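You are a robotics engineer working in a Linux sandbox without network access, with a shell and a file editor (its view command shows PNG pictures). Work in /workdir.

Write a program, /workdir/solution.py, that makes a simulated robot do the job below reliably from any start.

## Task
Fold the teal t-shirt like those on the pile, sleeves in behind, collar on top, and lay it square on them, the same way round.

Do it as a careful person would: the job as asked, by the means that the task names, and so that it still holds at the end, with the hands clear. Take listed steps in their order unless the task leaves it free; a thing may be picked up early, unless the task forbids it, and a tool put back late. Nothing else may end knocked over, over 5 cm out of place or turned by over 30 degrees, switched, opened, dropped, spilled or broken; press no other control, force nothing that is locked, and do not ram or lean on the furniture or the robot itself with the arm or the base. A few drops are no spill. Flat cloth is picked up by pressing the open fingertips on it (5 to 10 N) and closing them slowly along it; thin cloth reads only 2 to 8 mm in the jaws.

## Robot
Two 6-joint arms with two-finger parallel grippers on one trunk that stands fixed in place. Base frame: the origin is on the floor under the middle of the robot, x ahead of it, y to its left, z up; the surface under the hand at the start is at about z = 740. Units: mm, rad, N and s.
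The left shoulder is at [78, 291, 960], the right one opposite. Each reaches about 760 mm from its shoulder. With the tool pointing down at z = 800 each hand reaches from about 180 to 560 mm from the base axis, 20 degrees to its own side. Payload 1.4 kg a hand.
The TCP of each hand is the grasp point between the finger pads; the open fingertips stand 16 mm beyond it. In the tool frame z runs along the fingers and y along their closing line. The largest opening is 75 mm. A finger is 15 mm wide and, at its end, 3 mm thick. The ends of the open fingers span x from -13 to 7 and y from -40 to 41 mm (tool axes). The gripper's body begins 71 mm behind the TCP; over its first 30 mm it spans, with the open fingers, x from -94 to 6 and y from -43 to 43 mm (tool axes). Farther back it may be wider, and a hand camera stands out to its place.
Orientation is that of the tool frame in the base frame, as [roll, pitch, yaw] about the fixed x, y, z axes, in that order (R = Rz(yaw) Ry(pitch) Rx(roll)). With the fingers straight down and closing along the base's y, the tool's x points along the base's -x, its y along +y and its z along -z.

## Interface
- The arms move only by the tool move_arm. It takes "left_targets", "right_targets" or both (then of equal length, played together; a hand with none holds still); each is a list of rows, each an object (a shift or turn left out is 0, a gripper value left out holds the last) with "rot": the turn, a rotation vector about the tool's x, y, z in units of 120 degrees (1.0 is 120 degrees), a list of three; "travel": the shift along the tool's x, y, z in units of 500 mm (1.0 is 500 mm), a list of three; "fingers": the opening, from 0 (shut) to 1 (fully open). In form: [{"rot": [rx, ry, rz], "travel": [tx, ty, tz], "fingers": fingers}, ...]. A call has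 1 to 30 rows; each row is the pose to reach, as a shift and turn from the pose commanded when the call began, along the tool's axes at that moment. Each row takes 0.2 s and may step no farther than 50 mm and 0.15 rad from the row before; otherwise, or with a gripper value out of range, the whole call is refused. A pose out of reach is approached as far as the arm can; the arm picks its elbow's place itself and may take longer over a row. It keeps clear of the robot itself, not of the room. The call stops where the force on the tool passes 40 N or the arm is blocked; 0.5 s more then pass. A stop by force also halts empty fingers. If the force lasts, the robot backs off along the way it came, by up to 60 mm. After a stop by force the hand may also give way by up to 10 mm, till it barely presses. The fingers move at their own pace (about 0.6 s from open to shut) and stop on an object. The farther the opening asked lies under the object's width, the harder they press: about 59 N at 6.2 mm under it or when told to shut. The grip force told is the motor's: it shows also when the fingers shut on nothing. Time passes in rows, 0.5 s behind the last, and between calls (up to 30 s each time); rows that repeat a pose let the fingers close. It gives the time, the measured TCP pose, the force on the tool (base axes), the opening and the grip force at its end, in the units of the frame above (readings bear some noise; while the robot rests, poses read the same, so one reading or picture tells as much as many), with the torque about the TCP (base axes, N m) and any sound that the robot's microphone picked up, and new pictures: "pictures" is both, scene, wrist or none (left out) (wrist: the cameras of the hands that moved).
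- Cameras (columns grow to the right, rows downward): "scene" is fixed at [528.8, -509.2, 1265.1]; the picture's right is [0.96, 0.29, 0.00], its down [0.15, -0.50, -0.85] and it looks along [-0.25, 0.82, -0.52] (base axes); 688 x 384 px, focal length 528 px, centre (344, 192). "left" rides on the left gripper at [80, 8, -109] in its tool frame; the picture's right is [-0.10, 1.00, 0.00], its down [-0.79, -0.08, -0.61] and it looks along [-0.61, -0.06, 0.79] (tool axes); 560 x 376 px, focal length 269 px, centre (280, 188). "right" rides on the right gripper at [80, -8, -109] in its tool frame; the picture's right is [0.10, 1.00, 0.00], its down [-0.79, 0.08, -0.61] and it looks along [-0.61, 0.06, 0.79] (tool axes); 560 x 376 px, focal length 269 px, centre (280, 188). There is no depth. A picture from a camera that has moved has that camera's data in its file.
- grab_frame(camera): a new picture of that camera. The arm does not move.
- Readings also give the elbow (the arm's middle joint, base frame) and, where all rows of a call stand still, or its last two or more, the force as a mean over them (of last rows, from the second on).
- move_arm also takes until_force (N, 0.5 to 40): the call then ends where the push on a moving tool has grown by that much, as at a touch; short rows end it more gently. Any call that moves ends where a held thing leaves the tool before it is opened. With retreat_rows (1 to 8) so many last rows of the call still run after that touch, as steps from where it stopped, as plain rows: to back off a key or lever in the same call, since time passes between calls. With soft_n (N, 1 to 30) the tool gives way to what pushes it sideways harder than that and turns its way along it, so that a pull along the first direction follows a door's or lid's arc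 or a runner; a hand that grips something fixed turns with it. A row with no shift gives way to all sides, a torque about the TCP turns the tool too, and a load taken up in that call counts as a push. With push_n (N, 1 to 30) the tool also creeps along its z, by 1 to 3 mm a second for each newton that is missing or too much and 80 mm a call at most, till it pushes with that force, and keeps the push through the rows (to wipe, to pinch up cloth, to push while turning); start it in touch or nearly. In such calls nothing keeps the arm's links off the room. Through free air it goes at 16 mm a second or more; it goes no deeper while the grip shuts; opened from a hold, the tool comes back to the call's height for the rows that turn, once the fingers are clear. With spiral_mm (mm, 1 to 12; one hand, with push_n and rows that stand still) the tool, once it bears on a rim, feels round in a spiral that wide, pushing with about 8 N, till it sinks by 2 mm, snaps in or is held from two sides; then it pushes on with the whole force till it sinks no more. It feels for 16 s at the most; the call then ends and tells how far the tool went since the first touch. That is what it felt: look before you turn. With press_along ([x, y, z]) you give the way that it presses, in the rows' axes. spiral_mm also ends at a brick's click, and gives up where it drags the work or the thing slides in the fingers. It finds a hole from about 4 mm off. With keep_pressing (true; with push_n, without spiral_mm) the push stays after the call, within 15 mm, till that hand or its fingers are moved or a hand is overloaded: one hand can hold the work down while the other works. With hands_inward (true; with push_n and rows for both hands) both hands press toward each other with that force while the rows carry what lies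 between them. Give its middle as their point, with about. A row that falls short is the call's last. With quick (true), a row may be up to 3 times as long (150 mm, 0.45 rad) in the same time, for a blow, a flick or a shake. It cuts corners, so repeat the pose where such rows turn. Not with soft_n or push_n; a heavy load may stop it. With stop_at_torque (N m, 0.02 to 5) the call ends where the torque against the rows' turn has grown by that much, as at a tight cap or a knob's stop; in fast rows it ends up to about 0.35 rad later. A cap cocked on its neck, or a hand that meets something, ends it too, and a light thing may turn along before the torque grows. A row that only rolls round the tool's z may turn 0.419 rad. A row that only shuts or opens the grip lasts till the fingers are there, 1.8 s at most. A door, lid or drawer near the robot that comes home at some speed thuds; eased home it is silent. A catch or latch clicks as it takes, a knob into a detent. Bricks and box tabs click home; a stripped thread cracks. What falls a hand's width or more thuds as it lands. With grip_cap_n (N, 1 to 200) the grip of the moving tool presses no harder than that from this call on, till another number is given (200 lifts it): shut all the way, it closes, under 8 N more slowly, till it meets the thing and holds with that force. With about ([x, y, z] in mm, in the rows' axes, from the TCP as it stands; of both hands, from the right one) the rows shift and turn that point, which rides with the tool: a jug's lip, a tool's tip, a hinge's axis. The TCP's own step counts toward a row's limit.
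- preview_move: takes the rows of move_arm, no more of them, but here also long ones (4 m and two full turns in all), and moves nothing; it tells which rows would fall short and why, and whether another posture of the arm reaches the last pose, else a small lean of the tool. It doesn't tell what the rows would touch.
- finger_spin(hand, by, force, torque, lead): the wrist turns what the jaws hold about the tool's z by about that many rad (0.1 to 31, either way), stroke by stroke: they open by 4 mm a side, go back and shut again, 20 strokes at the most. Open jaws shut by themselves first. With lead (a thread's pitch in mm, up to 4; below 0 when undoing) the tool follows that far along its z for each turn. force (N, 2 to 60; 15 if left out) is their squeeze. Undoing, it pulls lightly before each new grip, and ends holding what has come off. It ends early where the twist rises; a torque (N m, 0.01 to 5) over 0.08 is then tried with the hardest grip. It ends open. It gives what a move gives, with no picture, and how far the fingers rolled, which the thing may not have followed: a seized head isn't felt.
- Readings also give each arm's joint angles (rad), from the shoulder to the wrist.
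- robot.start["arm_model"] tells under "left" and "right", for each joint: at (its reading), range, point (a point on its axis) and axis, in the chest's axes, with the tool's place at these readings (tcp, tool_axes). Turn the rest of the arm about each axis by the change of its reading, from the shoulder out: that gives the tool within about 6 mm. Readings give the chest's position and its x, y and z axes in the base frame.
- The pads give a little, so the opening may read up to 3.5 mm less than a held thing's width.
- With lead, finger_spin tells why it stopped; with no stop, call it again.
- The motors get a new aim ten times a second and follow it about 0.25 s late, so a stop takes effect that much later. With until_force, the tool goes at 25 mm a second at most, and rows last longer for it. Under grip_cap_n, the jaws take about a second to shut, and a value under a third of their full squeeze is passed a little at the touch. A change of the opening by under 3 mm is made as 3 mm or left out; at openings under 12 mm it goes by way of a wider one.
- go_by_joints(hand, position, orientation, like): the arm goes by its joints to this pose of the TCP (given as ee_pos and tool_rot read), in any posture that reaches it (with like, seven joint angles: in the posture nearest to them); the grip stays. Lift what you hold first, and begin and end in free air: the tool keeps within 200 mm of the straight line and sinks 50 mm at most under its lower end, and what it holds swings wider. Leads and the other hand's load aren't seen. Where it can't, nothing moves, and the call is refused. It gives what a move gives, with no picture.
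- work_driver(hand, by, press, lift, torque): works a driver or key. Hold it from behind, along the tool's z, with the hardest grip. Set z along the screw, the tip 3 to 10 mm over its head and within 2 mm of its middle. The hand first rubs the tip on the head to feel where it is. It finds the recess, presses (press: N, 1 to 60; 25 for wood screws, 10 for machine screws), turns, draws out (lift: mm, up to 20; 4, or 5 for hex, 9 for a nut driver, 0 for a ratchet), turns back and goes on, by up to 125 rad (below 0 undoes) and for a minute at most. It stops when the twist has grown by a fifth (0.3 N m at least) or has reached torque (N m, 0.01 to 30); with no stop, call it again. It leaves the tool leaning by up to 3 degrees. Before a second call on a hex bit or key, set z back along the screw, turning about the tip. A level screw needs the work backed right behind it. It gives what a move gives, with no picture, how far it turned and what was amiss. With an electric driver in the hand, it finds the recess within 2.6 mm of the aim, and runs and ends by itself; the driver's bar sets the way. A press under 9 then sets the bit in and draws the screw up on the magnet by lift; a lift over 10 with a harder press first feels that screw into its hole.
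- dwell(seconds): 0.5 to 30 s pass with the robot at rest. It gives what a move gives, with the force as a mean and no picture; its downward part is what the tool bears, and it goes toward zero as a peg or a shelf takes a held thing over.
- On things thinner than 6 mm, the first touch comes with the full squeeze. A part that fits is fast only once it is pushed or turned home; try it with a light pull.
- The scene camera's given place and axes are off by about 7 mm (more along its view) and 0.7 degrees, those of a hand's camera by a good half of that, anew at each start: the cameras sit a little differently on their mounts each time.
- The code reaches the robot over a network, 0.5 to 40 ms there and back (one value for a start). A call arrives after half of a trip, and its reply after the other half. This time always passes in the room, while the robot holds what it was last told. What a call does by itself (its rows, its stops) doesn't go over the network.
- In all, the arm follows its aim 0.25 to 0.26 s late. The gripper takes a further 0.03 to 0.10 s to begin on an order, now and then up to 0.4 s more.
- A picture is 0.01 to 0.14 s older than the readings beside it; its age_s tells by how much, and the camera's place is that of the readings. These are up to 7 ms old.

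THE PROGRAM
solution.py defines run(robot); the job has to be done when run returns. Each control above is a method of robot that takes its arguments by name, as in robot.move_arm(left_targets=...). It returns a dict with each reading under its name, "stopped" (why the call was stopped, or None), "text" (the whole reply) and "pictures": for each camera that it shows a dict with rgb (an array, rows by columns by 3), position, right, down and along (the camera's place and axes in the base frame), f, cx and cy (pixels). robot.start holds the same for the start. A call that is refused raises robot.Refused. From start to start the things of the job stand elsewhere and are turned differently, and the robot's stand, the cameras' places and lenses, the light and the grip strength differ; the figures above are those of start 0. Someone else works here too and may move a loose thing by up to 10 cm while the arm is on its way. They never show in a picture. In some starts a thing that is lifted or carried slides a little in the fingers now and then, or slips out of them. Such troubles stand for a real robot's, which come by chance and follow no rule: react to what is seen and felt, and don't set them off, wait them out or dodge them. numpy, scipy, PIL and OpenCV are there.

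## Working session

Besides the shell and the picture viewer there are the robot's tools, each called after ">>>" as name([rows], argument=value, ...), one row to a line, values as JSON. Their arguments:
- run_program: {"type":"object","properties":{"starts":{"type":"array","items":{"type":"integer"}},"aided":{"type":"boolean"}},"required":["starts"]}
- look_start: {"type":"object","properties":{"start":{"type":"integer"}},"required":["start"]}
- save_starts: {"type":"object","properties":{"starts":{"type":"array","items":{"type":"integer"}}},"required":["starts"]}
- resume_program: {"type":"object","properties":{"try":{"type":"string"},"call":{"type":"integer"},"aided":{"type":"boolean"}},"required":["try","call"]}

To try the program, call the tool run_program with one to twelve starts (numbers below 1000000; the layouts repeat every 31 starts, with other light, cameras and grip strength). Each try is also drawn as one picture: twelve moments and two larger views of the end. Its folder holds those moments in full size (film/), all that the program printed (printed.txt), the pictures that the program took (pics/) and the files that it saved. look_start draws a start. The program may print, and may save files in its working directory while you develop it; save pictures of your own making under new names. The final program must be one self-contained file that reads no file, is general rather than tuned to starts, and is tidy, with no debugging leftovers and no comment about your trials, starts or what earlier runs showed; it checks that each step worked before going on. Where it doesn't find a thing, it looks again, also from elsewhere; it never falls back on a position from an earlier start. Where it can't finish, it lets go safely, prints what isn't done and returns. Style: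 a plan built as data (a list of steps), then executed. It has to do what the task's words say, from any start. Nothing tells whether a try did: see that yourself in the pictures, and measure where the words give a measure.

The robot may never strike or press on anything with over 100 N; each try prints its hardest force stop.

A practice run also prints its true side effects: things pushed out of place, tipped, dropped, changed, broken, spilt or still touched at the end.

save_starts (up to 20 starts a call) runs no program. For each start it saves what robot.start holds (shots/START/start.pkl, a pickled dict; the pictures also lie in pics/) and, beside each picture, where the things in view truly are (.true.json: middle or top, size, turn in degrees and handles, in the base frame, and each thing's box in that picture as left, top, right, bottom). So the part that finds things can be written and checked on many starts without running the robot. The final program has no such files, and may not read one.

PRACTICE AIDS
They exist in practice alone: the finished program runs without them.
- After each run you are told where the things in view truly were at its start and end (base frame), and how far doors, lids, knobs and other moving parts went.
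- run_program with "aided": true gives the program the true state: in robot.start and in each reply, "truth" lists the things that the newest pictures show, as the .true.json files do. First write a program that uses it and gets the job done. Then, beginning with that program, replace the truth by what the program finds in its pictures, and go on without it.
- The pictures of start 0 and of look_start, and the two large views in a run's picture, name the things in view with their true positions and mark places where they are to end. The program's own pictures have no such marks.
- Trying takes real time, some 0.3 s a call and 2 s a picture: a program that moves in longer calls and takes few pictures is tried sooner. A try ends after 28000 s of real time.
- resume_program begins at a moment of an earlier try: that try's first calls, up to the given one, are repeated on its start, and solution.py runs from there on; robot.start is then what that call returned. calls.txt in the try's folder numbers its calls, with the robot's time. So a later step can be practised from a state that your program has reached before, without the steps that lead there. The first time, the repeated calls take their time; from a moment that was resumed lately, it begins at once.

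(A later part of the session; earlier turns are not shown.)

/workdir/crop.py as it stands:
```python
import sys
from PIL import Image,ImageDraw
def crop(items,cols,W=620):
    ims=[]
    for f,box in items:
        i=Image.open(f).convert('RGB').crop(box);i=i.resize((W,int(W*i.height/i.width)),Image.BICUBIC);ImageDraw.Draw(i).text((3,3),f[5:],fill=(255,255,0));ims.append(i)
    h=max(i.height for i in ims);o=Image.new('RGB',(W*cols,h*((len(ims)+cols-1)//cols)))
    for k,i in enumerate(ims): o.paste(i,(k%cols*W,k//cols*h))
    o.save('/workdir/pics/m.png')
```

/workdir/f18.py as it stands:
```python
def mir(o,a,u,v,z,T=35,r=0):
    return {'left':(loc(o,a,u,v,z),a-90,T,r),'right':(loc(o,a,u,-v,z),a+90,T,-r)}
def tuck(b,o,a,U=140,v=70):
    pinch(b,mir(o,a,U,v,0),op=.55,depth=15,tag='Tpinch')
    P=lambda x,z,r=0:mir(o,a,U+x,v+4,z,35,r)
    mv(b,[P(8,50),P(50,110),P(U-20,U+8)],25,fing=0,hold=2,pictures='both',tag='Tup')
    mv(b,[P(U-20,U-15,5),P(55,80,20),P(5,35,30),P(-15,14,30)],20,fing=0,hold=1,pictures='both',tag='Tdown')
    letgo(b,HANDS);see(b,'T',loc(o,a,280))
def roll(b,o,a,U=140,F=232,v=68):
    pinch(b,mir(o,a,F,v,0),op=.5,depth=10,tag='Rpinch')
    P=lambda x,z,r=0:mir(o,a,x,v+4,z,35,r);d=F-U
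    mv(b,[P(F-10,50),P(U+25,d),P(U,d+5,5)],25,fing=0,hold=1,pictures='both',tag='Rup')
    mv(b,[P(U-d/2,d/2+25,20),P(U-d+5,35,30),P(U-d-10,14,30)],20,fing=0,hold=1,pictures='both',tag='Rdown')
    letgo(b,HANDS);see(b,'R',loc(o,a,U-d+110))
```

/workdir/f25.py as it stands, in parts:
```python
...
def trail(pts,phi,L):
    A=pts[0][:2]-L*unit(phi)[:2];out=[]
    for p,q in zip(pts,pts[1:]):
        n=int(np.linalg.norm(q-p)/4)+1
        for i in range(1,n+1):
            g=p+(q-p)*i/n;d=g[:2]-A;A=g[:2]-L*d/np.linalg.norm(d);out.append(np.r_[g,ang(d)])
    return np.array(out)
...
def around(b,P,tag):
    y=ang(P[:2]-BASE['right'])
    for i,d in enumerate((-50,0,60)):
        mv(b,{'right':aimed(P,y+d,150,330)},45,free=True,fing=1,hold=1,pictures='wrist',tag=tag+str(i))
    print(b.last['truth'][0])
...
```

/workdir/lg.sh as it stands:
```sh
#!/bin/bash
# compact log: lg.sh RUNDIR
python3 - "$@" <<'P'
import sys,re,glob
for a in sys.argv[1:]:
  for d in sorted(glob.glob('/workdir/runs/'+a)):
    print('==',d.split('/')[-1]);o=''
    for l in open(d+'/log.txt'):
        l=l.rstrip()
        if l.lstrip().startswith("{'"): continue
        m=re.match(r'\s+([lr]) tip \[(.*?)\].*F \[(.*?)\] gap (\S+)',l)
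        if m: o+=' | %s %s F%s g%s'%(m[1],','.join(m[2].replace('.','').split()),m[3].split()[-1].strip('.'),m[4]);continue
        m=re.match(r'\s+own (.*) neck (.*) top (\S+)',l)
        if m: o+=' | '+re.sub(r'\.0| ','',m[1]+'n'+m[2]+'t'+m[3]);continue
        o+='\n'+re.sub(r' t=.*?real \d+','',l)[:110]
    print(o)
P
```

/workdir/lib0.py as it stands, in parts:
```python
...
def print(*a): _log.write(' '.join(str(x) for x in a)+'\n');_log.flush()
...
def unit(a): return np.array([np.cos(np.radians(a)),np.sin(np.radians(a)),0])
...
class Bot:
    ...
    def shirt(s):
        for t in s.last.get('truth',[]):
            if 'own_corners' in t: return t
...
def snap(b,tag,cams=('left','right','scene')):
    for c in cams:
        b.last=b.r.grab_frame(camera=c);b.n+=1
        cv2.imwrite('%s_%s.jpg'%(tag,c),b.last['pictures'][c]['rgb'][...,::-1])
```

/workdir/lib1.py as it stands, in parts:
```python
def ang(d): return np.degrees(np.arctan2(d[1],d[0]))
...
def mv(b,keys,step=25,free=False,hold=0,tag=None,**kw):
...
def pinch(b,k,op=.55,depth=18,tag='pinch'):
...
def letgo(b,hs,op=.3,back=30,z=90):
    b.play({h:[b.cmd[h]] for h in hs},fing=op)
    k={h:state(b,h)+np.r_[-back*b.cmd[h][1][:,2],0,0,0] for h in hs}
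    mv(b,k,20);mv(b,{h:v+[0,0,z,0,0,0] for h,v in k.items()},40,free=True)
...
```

View /workdir/pics/m.png

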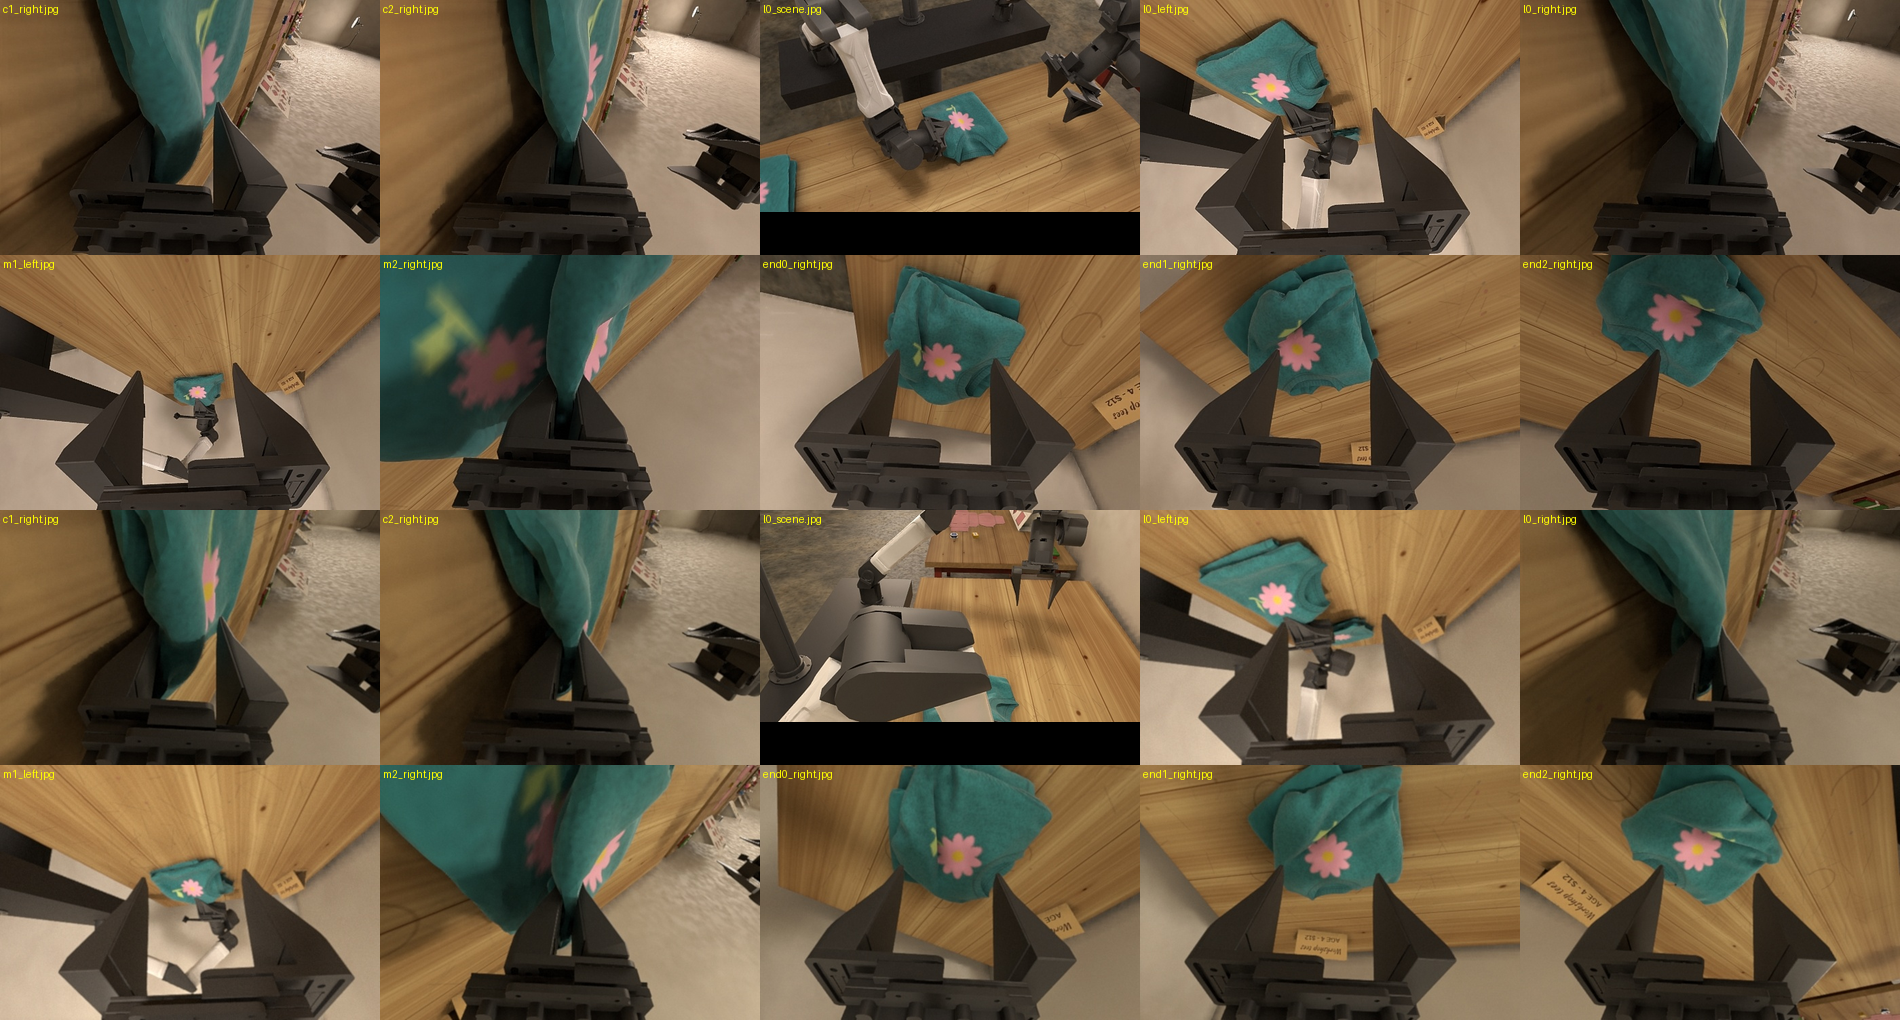

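```bash
cd /workdir; cat > e28.py <<'E'
def run(robot):
    b=Bot(robot);t=b.shirt();n=t['neck'][0]
    K,a,P,p={484:([256,-80],2,[392,-545],-6),503:([248,-82],0,[392,-545],-6),472:([245,-112],0,[447,-378],20)}[int(n)]
    K=np.r_[K,740.];P=np.r_[P,740.];G0=K+25*unit(a)+22*unit(a+90)
    mv(b,{'left':([520,170,930],-100,35,0)},48,free=True,fing=1)
    pinch(b,{'right':(G0+4*Z,a-53,0,10)},op=.65,depth=15,tag='c2')
    def go(keys,tag,step=20):
        mv(b,[{'right':k} for k in keys],step,fing=0,hold=1,pictures='both',tag=tag);snap(b,tag,['left'])
    r=118;L=185
    go([(G0+35*Z+10*unit(a-130),a-53,0,20),(G0+70*Z+30*unit(a-120),a-53,0,25)],'l0')
    # pivot about a point L behind the grip
    A1=P-(L-r)*unit(p-143);A0=G0-L*unit(a-143);ph=ang(A1-A0);W=A1+L*unit(ph);print('ph',ph)
    T=trail([G0+30*unit(a-120),A0+(L+130)*unit(ph+8),W],a-143,L);N=len(T);Kk=lambda i,z=72:(T[i,:3]+z*Z,T[i,3]+90,0,25)
    go([Kk(i) for i in range(8,N-45,8)],'m0',33)
    go([Kk(i) for i in range(N-45,N-20,8)],'m1',33)
    go([Kk(i) for i in range(N-20,N,6)]+[Kk(N-1)],'m2',33)
    ph=T[-1,3]
    go([(A1+L*unit(f)+66*Z,f+90,0,25) for f in np.linspace(ph,p-143,8)[1:]],'m3',25)
    go([(A1+L*unit(p-143)+54*Z,p-53,0,25)],'m4')
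    letgo(b,['right'],.3,40,80)
    around(b,P,'end')
E
cat lib0.py col.py lib1.py f14.py f16.py f18.py f25.py e28.py > solution.py
```

```text
(no output)
```

>>> resume_program(try="031_start16", call=40, aided=true)

```text
start 16: the program ran to its end; ended at 122 s after 23 calls; force stops 0; side effects: none; picture: runs/042_start16/film.png
truly, at the start (base frame, mm): teal t-shirt middle [559.0, -33.0, 742.0], its own corners (two of the hem, then the upper outer ends) [[278.0, 16.0, 742.0], [423.0, -284.0, 742.0], [772.0, -211.0, 743.0], [552.0, 244.0, 743.0]], the middle of its top edge [741.0, 55.0, 742.0], 100% lying open; folded teal t-shirt middle [392.0, -545.0, 771.0], turned -96.0 degrees; folded teal t-shirt middle [402.0, -548.0, 750.0], turned -98.0 degrees
truly, at the end (base frame, mm): teal t-shirt middle [381.0, -599.0, 786.0], its own corners (two of the hem, then the upper outer ends) [[479.0, -631.0, 789.0], [434.0, -677.0, 774.0], [439.0, -611.0, 796.0], [418.0, -658.0, 788.0]], the middle of its top edge [467.0, -670.0, 769.0], 27% lying open; folded teal t-shirt middle [393.0, -543.0, 771.0], turned -115.0 degrees; folded teal t-shirt middle [402.0, -550.0, 750.0], turned -102.0 degrees
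```

>>> resume_program(try="033_start12", call=40, aided=true)

```text
start 12: the program ran to its end; ended at 120 s after 23 calls; force stops 0; side effects: none; picture: runs/043_start12/film.png
truly, at the start (base frame, mm): teal t-shirt middle [486.0, 127.0, 742.0], its own corners (two of the hem, then the upper outer ends) [[251.0, 289.0, 742.0], [258.0, -44.0, 742.0], [606.0, -123.0, 743.0], [596.0, 382.0, 743.0]], the middle of its top edge [689.0, 131.0, 742.0], 100% lying open; folded teal t-shirt middle [447.0, -378.0, 771.0], turned -70.0 degrees; folded teal t-shirt middle [456.0, -369.0, 750.0], turned -73.0 degrees
truly, at the end (base frame, mm): teal t-shirt middle [439.0, -412.0, 791.0], its own corners (two of the hem, then the upper outer ends) [[510.0, -340.0, 791.0], [544.0, -459.0, 765.0], [496.0, -393.0, 792.0], [512.0, -414.0, 787.0]], the middle of its top edge [554.0, -413.0, 784.0], 29% lying open; folded teal t-shirt middle [447.0, -378.0, 771.0], turned -70.0 degrees; folded teal t-shirt middle [456.0, -369.0, 750.0], turned -73.0 degrees; workshop tees sign middle [780.0, -450.0, 776.0], turned -106.0 degrees
```

```bash
cd /workdir && ./lg.sh 042* 043* | sed 's/| l [^|]*//' | cut -c1-200; python3 - <<'P'
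from crop import crop
it=[]
for d in('runs/042_start16/','runs/043_start12/'):
    it+=[(d+'c2_right.jpg',(0,0,560,376)),(d+'l0_left.jpg',(50,40,400,275))]+[(d+t+'_left.jpg',(170,120,380,261)) for t in('m0','m1','m2','m3')]+[(d+'m3_right.jpg',(0,0,560,376))]+[(d+'end%d_right.jpg'%i,(100,0,460,242)) for i in range(3)]
crop(it,5,380)
P
```

```text
== 042_start16

c2 call 5 | r 297,-38,749 F9 g6.8 | [[414,43,741],[445,-20,742],[423,45,763],[426,-8,754]]n[478,9,742]t774
l0 call 6 | r 265,-83,810 F-1 g6.8 | [[369,5,741],[407,-55,742],[377,7,762],[386,-46,753]]n[438,-21,742]t829
ph -87.44336774170817
m0 call 8 | r 464,-489,809 F-0 g6.5 | [[458,-342,741],[529,-352,743],[462,-336,762],[508,-363,754]]n[522,-307,742]t830
m1 call 10 | r 455,-604,803 F-1 g6.5 | [[489,-432,741],[543,-466,749],[483,-442,784],[520,-474,768]]n[542,-433,742]t824
m2 call 12 | r 451,-685,807 F-1 g6.5 | [[521,-495,778],[549,-551,752],[494,-527,796],[527,-559,770]]n[550,-514,753]t825
m3 call 14 | r 287,-610,800 F0 g6.5 | [[480,-631,789],[435,-677,775],[440,-611,795],[418,-658,788]]n[468,-670,770]t819
m4 call 16 | r 288,-612,797 F2 g6.5 | [[480,-631,789],[435,-677,775],[440,-611,795],[418,-658,788]]n[468,-670,770]t816
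end0 call 21 | r 384,-491,952 F-2 g74.9 | [[479,-631,789],[434,-677,774],[439,-611,796],[418,-658,788]]n[467,-670,769]t812
end1 call 22 | r 343,-514,949 F1 g74.9 | [[479,-631,789],[434,-677,774],[439,-611,796],[418,-658,788]]n[467,-670,769]t812
end2 call 23 | r 336,-569,953 F-0 g74.9 | [[479,-631,789],[434,-677,774],[439,-611,796],[418,-658,788]]n[467,-670,769]t812
== 043_start12

c2 call 5 | r 287,-78,747 F10 g5.6 | [[424,41,747],[419,-57,742],[405,-4,753],[414,-32,753]]n[460,-32,742]t771
l0 call 6 | r 253,-117,809 F-2 g5.6 | [[379,8,747],[381,-92,742],[362,-40,752],[374,-67,754]]n[420,-65,742]t830
ph -79.1541124930346
m0 call 8 | r 513,-324,817 F-0 g5.2 | [[437,-155,747],[524,-195,742],[477,-192,751],[505,-188,753]]n[523,-150,742]t840
m1 call 10 | r 511,-422,809 F-0 g5.2 | [[484,-235,751],[585,-283,748],[505,-270,787],[534,-276,783]]n[556,-252,751]t830
m2 call 12 | r 511,-499,810 F-1 g5.2 | [[499,-296,791],[597,-364,753],[517,-347,787],[546,-352,787]]n[569,-323,764]t830
m3 call 14 | r 381,-481,804 F-1 g5.2 | [[510,-340,791],[543,-460,767],[496,-392,793],[511,-413,788]]n[553,-412,784]t826
m4 call 16 | r 382,-482,799 F1 g5.2 | [[510,-340,791],[543,-460,767],[496,-392,794],[511,-413,787]]n[553,-412,784]t822
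end0 call 21 | r 415,-329,957 F-0 g75.2 | [[510,-340,791],[544,-459,765],[496,-393,792],[512,-414,787]]n[554,-413,784]t820
end1 call 22 | r 390,-369,953 F0 g75.2 | [[510,-340,791],[544,-459,765],[496,-393,792],[512,-414,787]]n[554,-413,784]t820
end2 call 23 | r 405,-420,957 F-0 g75.2 | [[510,-340,791],[544,-459,765],[496,-393,792],[512,-414,787]]n[554,-413,784]t820
```

View /workdir/pics/m.png

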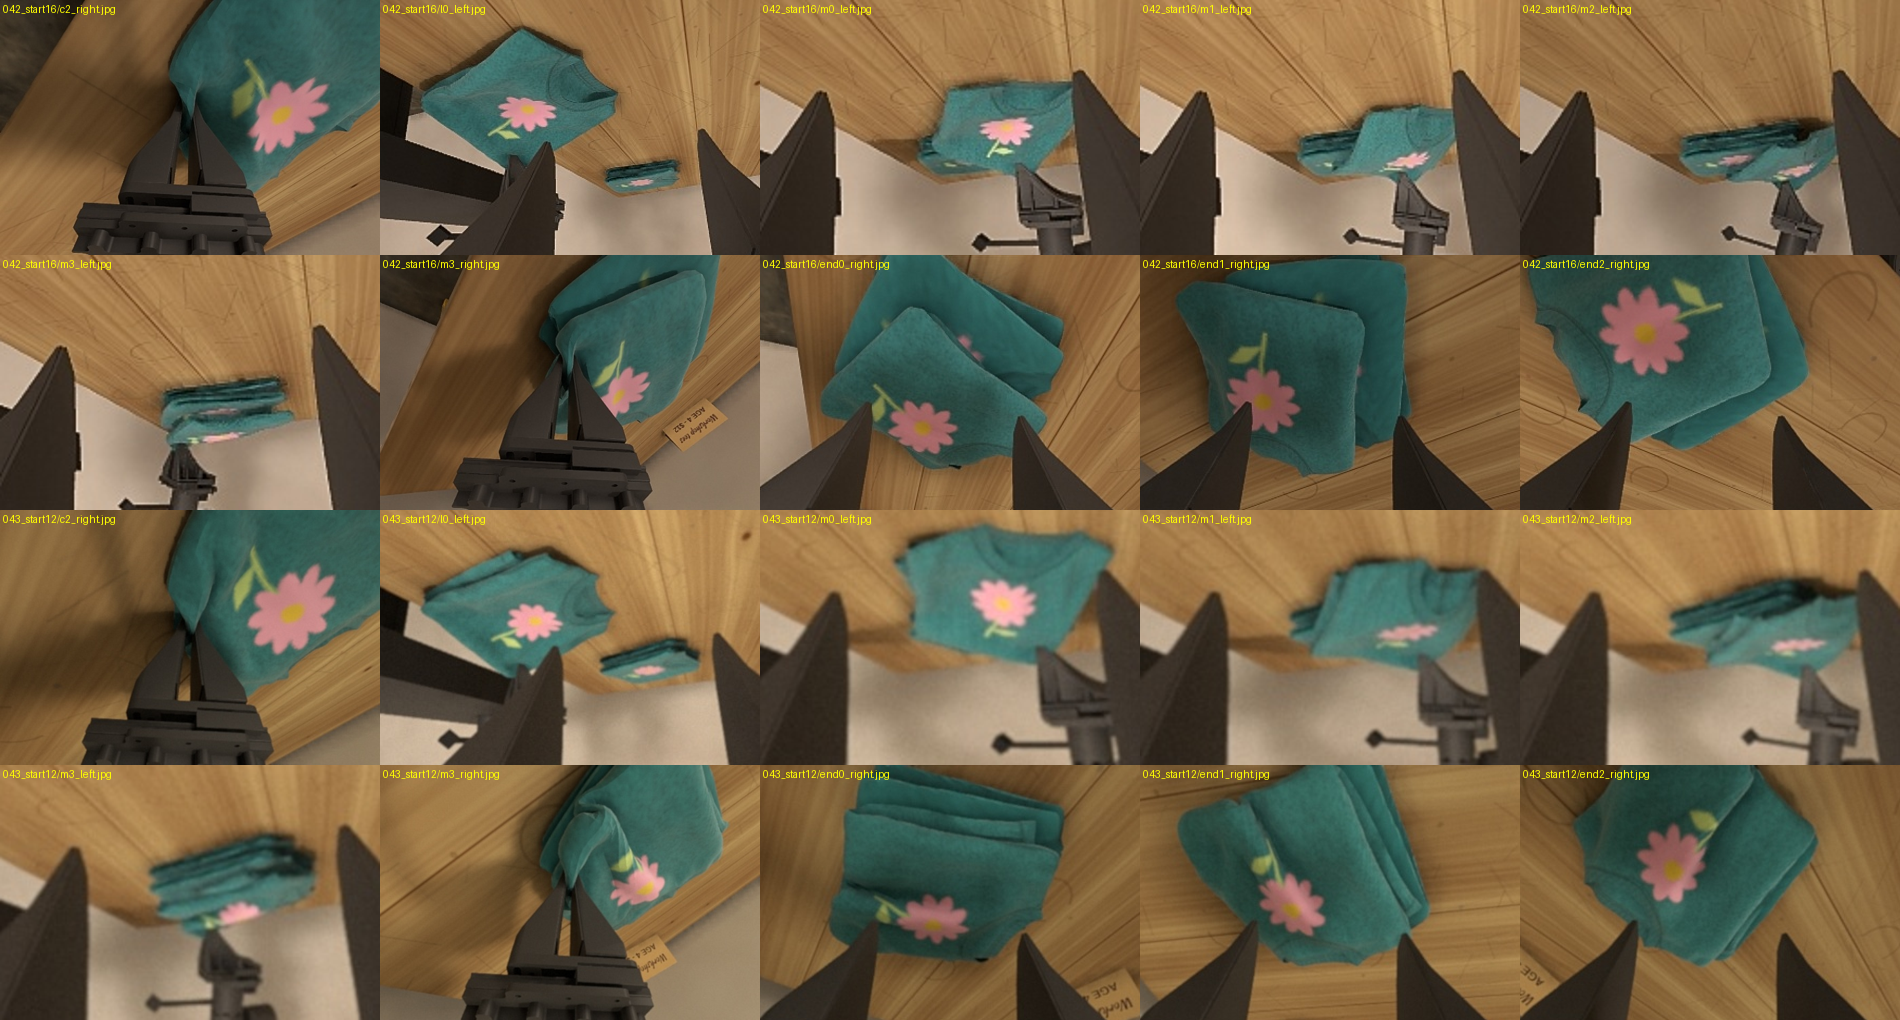

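```bash
cd /workdir; cat > e29.py <<'E'
def run(robot):
    b=Bot(robot);t=b.shirt();n=t['neck'][0]
    K,a,H={484:([256,-80],2,170),503:([248,-82],0,215),472:([245,-112],0,170)}[int(n)]
    K=np.r_[K,740.];G0=K+25*unit(a)+22*unit(a+90)
    mv(b,{'left':([600,190,930],-110,35,0)},48,free=True,fing=1)
    pinch(b,{'right':(G0+4*Z,a-53,0,10)},op=.65,depth=15,tag='c2')
    def go(keys,tag,step=20):
        mv(b,[{'right':k} for k in keys],step,fing=0,hold=1,pictures='both',tag=tag);snap(b,tag,['left']);print(b.shirt()['centre'],b.shirt()['corners'])
    d=unit(a+39)
    go([(G0+50*Z,a-53,0,20),(G0+120*Z+35*d,a-53,0,20)],'l0')
    go([(G0+H*Z+(H-85)*d,a-53,0,20)],'l1')
    G=G0+H*Z+(H-85)*d
    go([(G+[60,-70,0],a-10,0,20),(G+[130,-150,0],a+10,0,20),(G+[150,-220,0],a+5,0,20)],'m0')
    G=G+[150,-220,0]
    go([(G+[-30,-35,0],a-30,0,20),(G+[-75,-35,0],a-65,0,20)],'m1')
    G=G+[-75,-35,0];G[2]=740;d=unit(-20-141)
    go([(G+120*Z+(H-110)*d,-73,0,20)],'m2')
    go([(G+60*Z+(H-60)*d,-73,0,20),(G+14*Z+(H-40)*d,-73,0,20)],'m3')
    letgo(b,['right'],.3,40,80)
    around(b,G+(H-160)*d,'end')
E
cat lib0.py col.py lib1.py f14.py f16.py f18.py f25.py e29.py > solution.py
```

```text
(no output)
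```

>>> resume_program(try="031_start16", call=40, aided=true)

```text
start 16: the program ran to its end; ended at 121 s after 23 calls; force stops 0; side effects: none; picture: runs/044_start16/film.png
truly, at the start (base frame, mm): teal t-shirt middle [559.0, -33.0, 742.0], its own corners (two of the hem, then the upper outer ends) [[278.0, 16.0, 742.0], [423.0, -284.0, 742.0], [772.0, -211.0, 743.0], [552.0, 244.0, 743.0]], the middle of its top edge [741.0, 55.0, 742.0], 100% lying open; folded teal t-shirt middle [392.0, -545.0, 771.0], turned -96.0 degrees; folded teal t-shirt middle [402.0, -548.0, 750.0], turned -98.0 degrees
truly, at the end (base frame, mm): teal t-shirt middle [381.0, -246.0, 754.0], its own corners (two of the hem, then the upper outer ends) [[442.0, -222.0, 741.0], [464.0, -293.0, 744.0], [441.0, -223.0, 764.0], [443.0, -275.0, 758.0]], the middle of its top edge [490.0, -267.0, 742.0], 28% lying open; folded teal t-shirt middle [392.0, -545.0, 771.0], turned -96.0 degrees; folded teal t-shirt middle [402.0, -548.0, 750.0], turned -98.0 degrees
```

>>> resume_program(try="029_start16", call=40, aided=true)

```text
start 16: the program ran to its end; ended at 127 s after 23 calls; force stops 1, the hardest at 40 N; side effects: none; picture: runs/045_start16/film.png
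truly, at the start (base frame, mm): teal t-shirt middle [559.0, -33.0, 742.0], its own corners (two of the hem, then the upper outer ends) [[278.0, 16.0, 742.0], [423.0, -284.0, 742.0], [772.0, -211.0, 743.0], [552.0, 244.0, 743.0]], the middle of its top edge [741.0, 55.0, 742.0], 100% lying open; folded teal t-shirt middle [392.0, -545.0, 771.0], turned -96.0 degrees; folded teal t-shirt middle [402.0, -548.0, 750.0], turned -98.0 degrees
truly, at the end (base frame, mm): teal t-shirt middle [381.0, -220.0, 758.0], its own corners (two of the hem, then the upper outer ends) [[433.0, -188.0, 752.0], [433.0, -264.0, 749.0], [442.0, -195.0, 757.0], [420.0, -76.0, 741.0]], the middle of its top edge [499.0, -249.0, 742.0], 33% lying open; folded teal t-shirt middle [392.0, -545.0, 771.0], turned -96.0 degrees; folded teal t-shirt middle [402.0, -548.0, 750.0], turned -98.0 degrees
```

```bash
cd /workdir && ./lg.sh 044* 045* | sed 's/| l [^|]*//' | cut -c1-200; python3 - <<'P'
from crop import crop
it=[]
for d in('runs/044_start16/','runs/045_start16/'):
    it+=[(d+t+'_scene.jpg',(130,60,500,330)) for t in('l0','l1','m0','m1','m3')]+[(d+t+'_left.jpg',(100,60,400,280)) for t in('l1','m0','m1')]+[(d+'end%d_right.jpg'%i,(100,0,460,262)) for i in (0,1)]
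crop(it,5,380)
P
```

```text
== 044_start16

c2 call 5 | r 297,-38,748 F8 g6.8 | [[415,44,741],[446,-19,742],[424,46,763],[427,-8,754]]n[479,11,742]t774
l0 call 6 | r 302,-38,855 F-1 g6.8 | [[387,23,741],[424,-39,743],[395,25,761],[401,-28,753]]n[456,-6,742]t875
[346.0, -1.0, 779.0] [[246.0, 77.0, 795.0], [336.0, -84.0, 813.0], [450.0, -100.0, 759.0], [424.0, 109.0, 742.
l1 call 8 | r 342,-5,911 F-1 g6.8 | [[382,20,741],[400,-47,743],[393,24,763],[401,-26,771]]n[450,-11,742]t930
[358.0, 13.0, 811.0] [[267.0, 90.0, 822.0], [342.0, -82.0, 760.0], [454.0, -63.0, 748.0], [424.0, 106.0, 741.0
m0 call 10 | r 492,-224,910 F-2 g6.5 | [[480,-173,742],[532,-200,742],[484,-161,762],[530,-182,772]]n[542,-135,742]t934
[477.0, -199.0, 812.0] [[368.0, -243.0, 824.0], [541.0, -264.0, 757.0], [589.0, -162.0, 745.0], [432.0, -90.0,
m1 call 12 | r 416,-258,906 F1 g6.5 | [[457,-210,741],[484,-274,743],[466,-205,763],[480,-254,770]]n[519,-235,742]t928
[430.0, -227.0, 808.0] [[332.0, -165.0, 820.0], [495.0, -328.0, 761.0], [528.0, -290.0, 743.0], [485.0, -121.0
m2 call 14 | r 359,-275,857 F0 g6.5 | [[452,-213,741],[482,-281,742],[457,-211,763],[466,-262,761]]n[514,-244,742]t879
[406.0, -236.0, 780.0] [[308.0, -164.0, 785.0], [362.0, -302.0, 861.0], [523.0, -299.0, 746.0], [487.0, -128.0
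m3 call 16 | r 299,-299,755 F3 g6.5 | [[442,-222,741],[465,-293,745],[439,-223,764],[442,-275,758]]n[490,-268,742]t780
[381.0, -247.0, 754.0] [[298.0, -319.0, 766.0], [471.0, -353.0, 758.0], [486.0, -149.0, 748.0], [286.0, -168.0
end0 call 21 | r 366,-223,953 F-3 g74.9 | [[442,-222,741],[464,-293,744],[441,-223,764],[443,-275,758]]n[490,-267,742]t781
end1 call 22 | r 353,-267,952 F2 g74.9 | [[442,-222,741],[464,-293,744],[441,-223,764],[443,-275,758]]n[490,-267,742]t781
end2 call 23 | r 385,-312,953 F-2 g74.9 | [[442,-222,741],[464,-293,744],[441,-223,764],[443,-275,758]]n[490,-267,742]t781
== 045_start16

NOTE ['stopped in row 4 (right hand): the force on the tool passed its limit at 40 N (the readings are from af
c2 call 5 | r 282,-53,751 F0 g4.9 | [[421,54,744],[423,-40,745],[435,54,748],[421,-29,747]]n[495,3,742]t774
l0 call 6 | r 295,-43,852 F-1 g4.9 | [[395,42,744],[405,-51,745],[409,42,747],[403,-41,748]]n[474,-3,742]t868
[345.0, 1.0, 773.0] [[234.0, 77.0, 776.0], [312.0, -77.0, 823.0], [469.0, -92.0, 754.0], [449.0, 102.0, 749.0]
l1 call 8 | r 369,19,952 F-3 g4.9 | [[373,41,742],[390,-18,794],[380,44,762],[392,-32,756]]n[459,-7,746]t967
[371.0, 30.0, 834.0] [[361.0, -57.0, 818.0], [436.0, -76.0, 792.0], [451.0, 101.0, 744.0], [272.0, 96.0, 857.0
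m0 call 10 | r 522,-201,950 F0 g4.9 | [[453,-155,757],[555,-199,790],[512,-159,763],[417,-73,741]]n[590,-159,742]t967
[503.0, -172.0, 828.0] [[428.0, -234.0, 827.0], [636.0, -217.0, 794.0], [575.0, -105.0, 744.0], [411.0, -43.0,
m1 call 12 | r 448,-234,950 F2 g4.9 | [[446,-179,752],[463,-245,785],[462,-190,762],[419,-76,741]]n[533,-234,742]t967
[448.0, -200.0, 827.0] [[369.0, -189.0, 832.0], [497.0, -318.0, 777.0], [548.0, -179.0, 742.0], [444.0, -43.0,
m2 call 14 | r 350,-267,859 F1 g4.9 | [[443,-187,749],[444,-259,752],[459,-192,744],[420,-76,741]]n[528,-236,742]t877
[405.0, -211.0, 778.0] [[311.0, -223.0, 807.0], [478.0, -321.0, 742.0], [543.0, -182.0, 750.0], [427.0, -46.0,
m3 call 16 | r 288,-291,756 F2 g4.9 | [[432,-188,755],[432,-264,750],[441,-196,760],[420,-76,741]]n[499,-249,742]t787
[380.0, -221.0, 758.0] [[261.0, -233.0, 755.0], [441.0, -334.0, 754.0], [517.0, -203.0, 751.0], [430.0, -48.0,
end0 call 21 | r 354,-215,952 F-3 g74.9 | [[433,-188,752],[433,-264,749],[442,-195,757],[420,-76,741]]n[499,-249,742]t788
end1 call 22 | r 342,-259,952 F0 g74.9 | [[433,-188,752],[433,-264,749],[442,-195,757],[420,-76,741]]n[499,-249,742]t788
end2 call 23 | r 375,-304,954 F-0 g74.9 | [[433,-188,752],[433,-264,749],[442,-195,757],[420,-76,741]]n[499,-249,742]t788
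```

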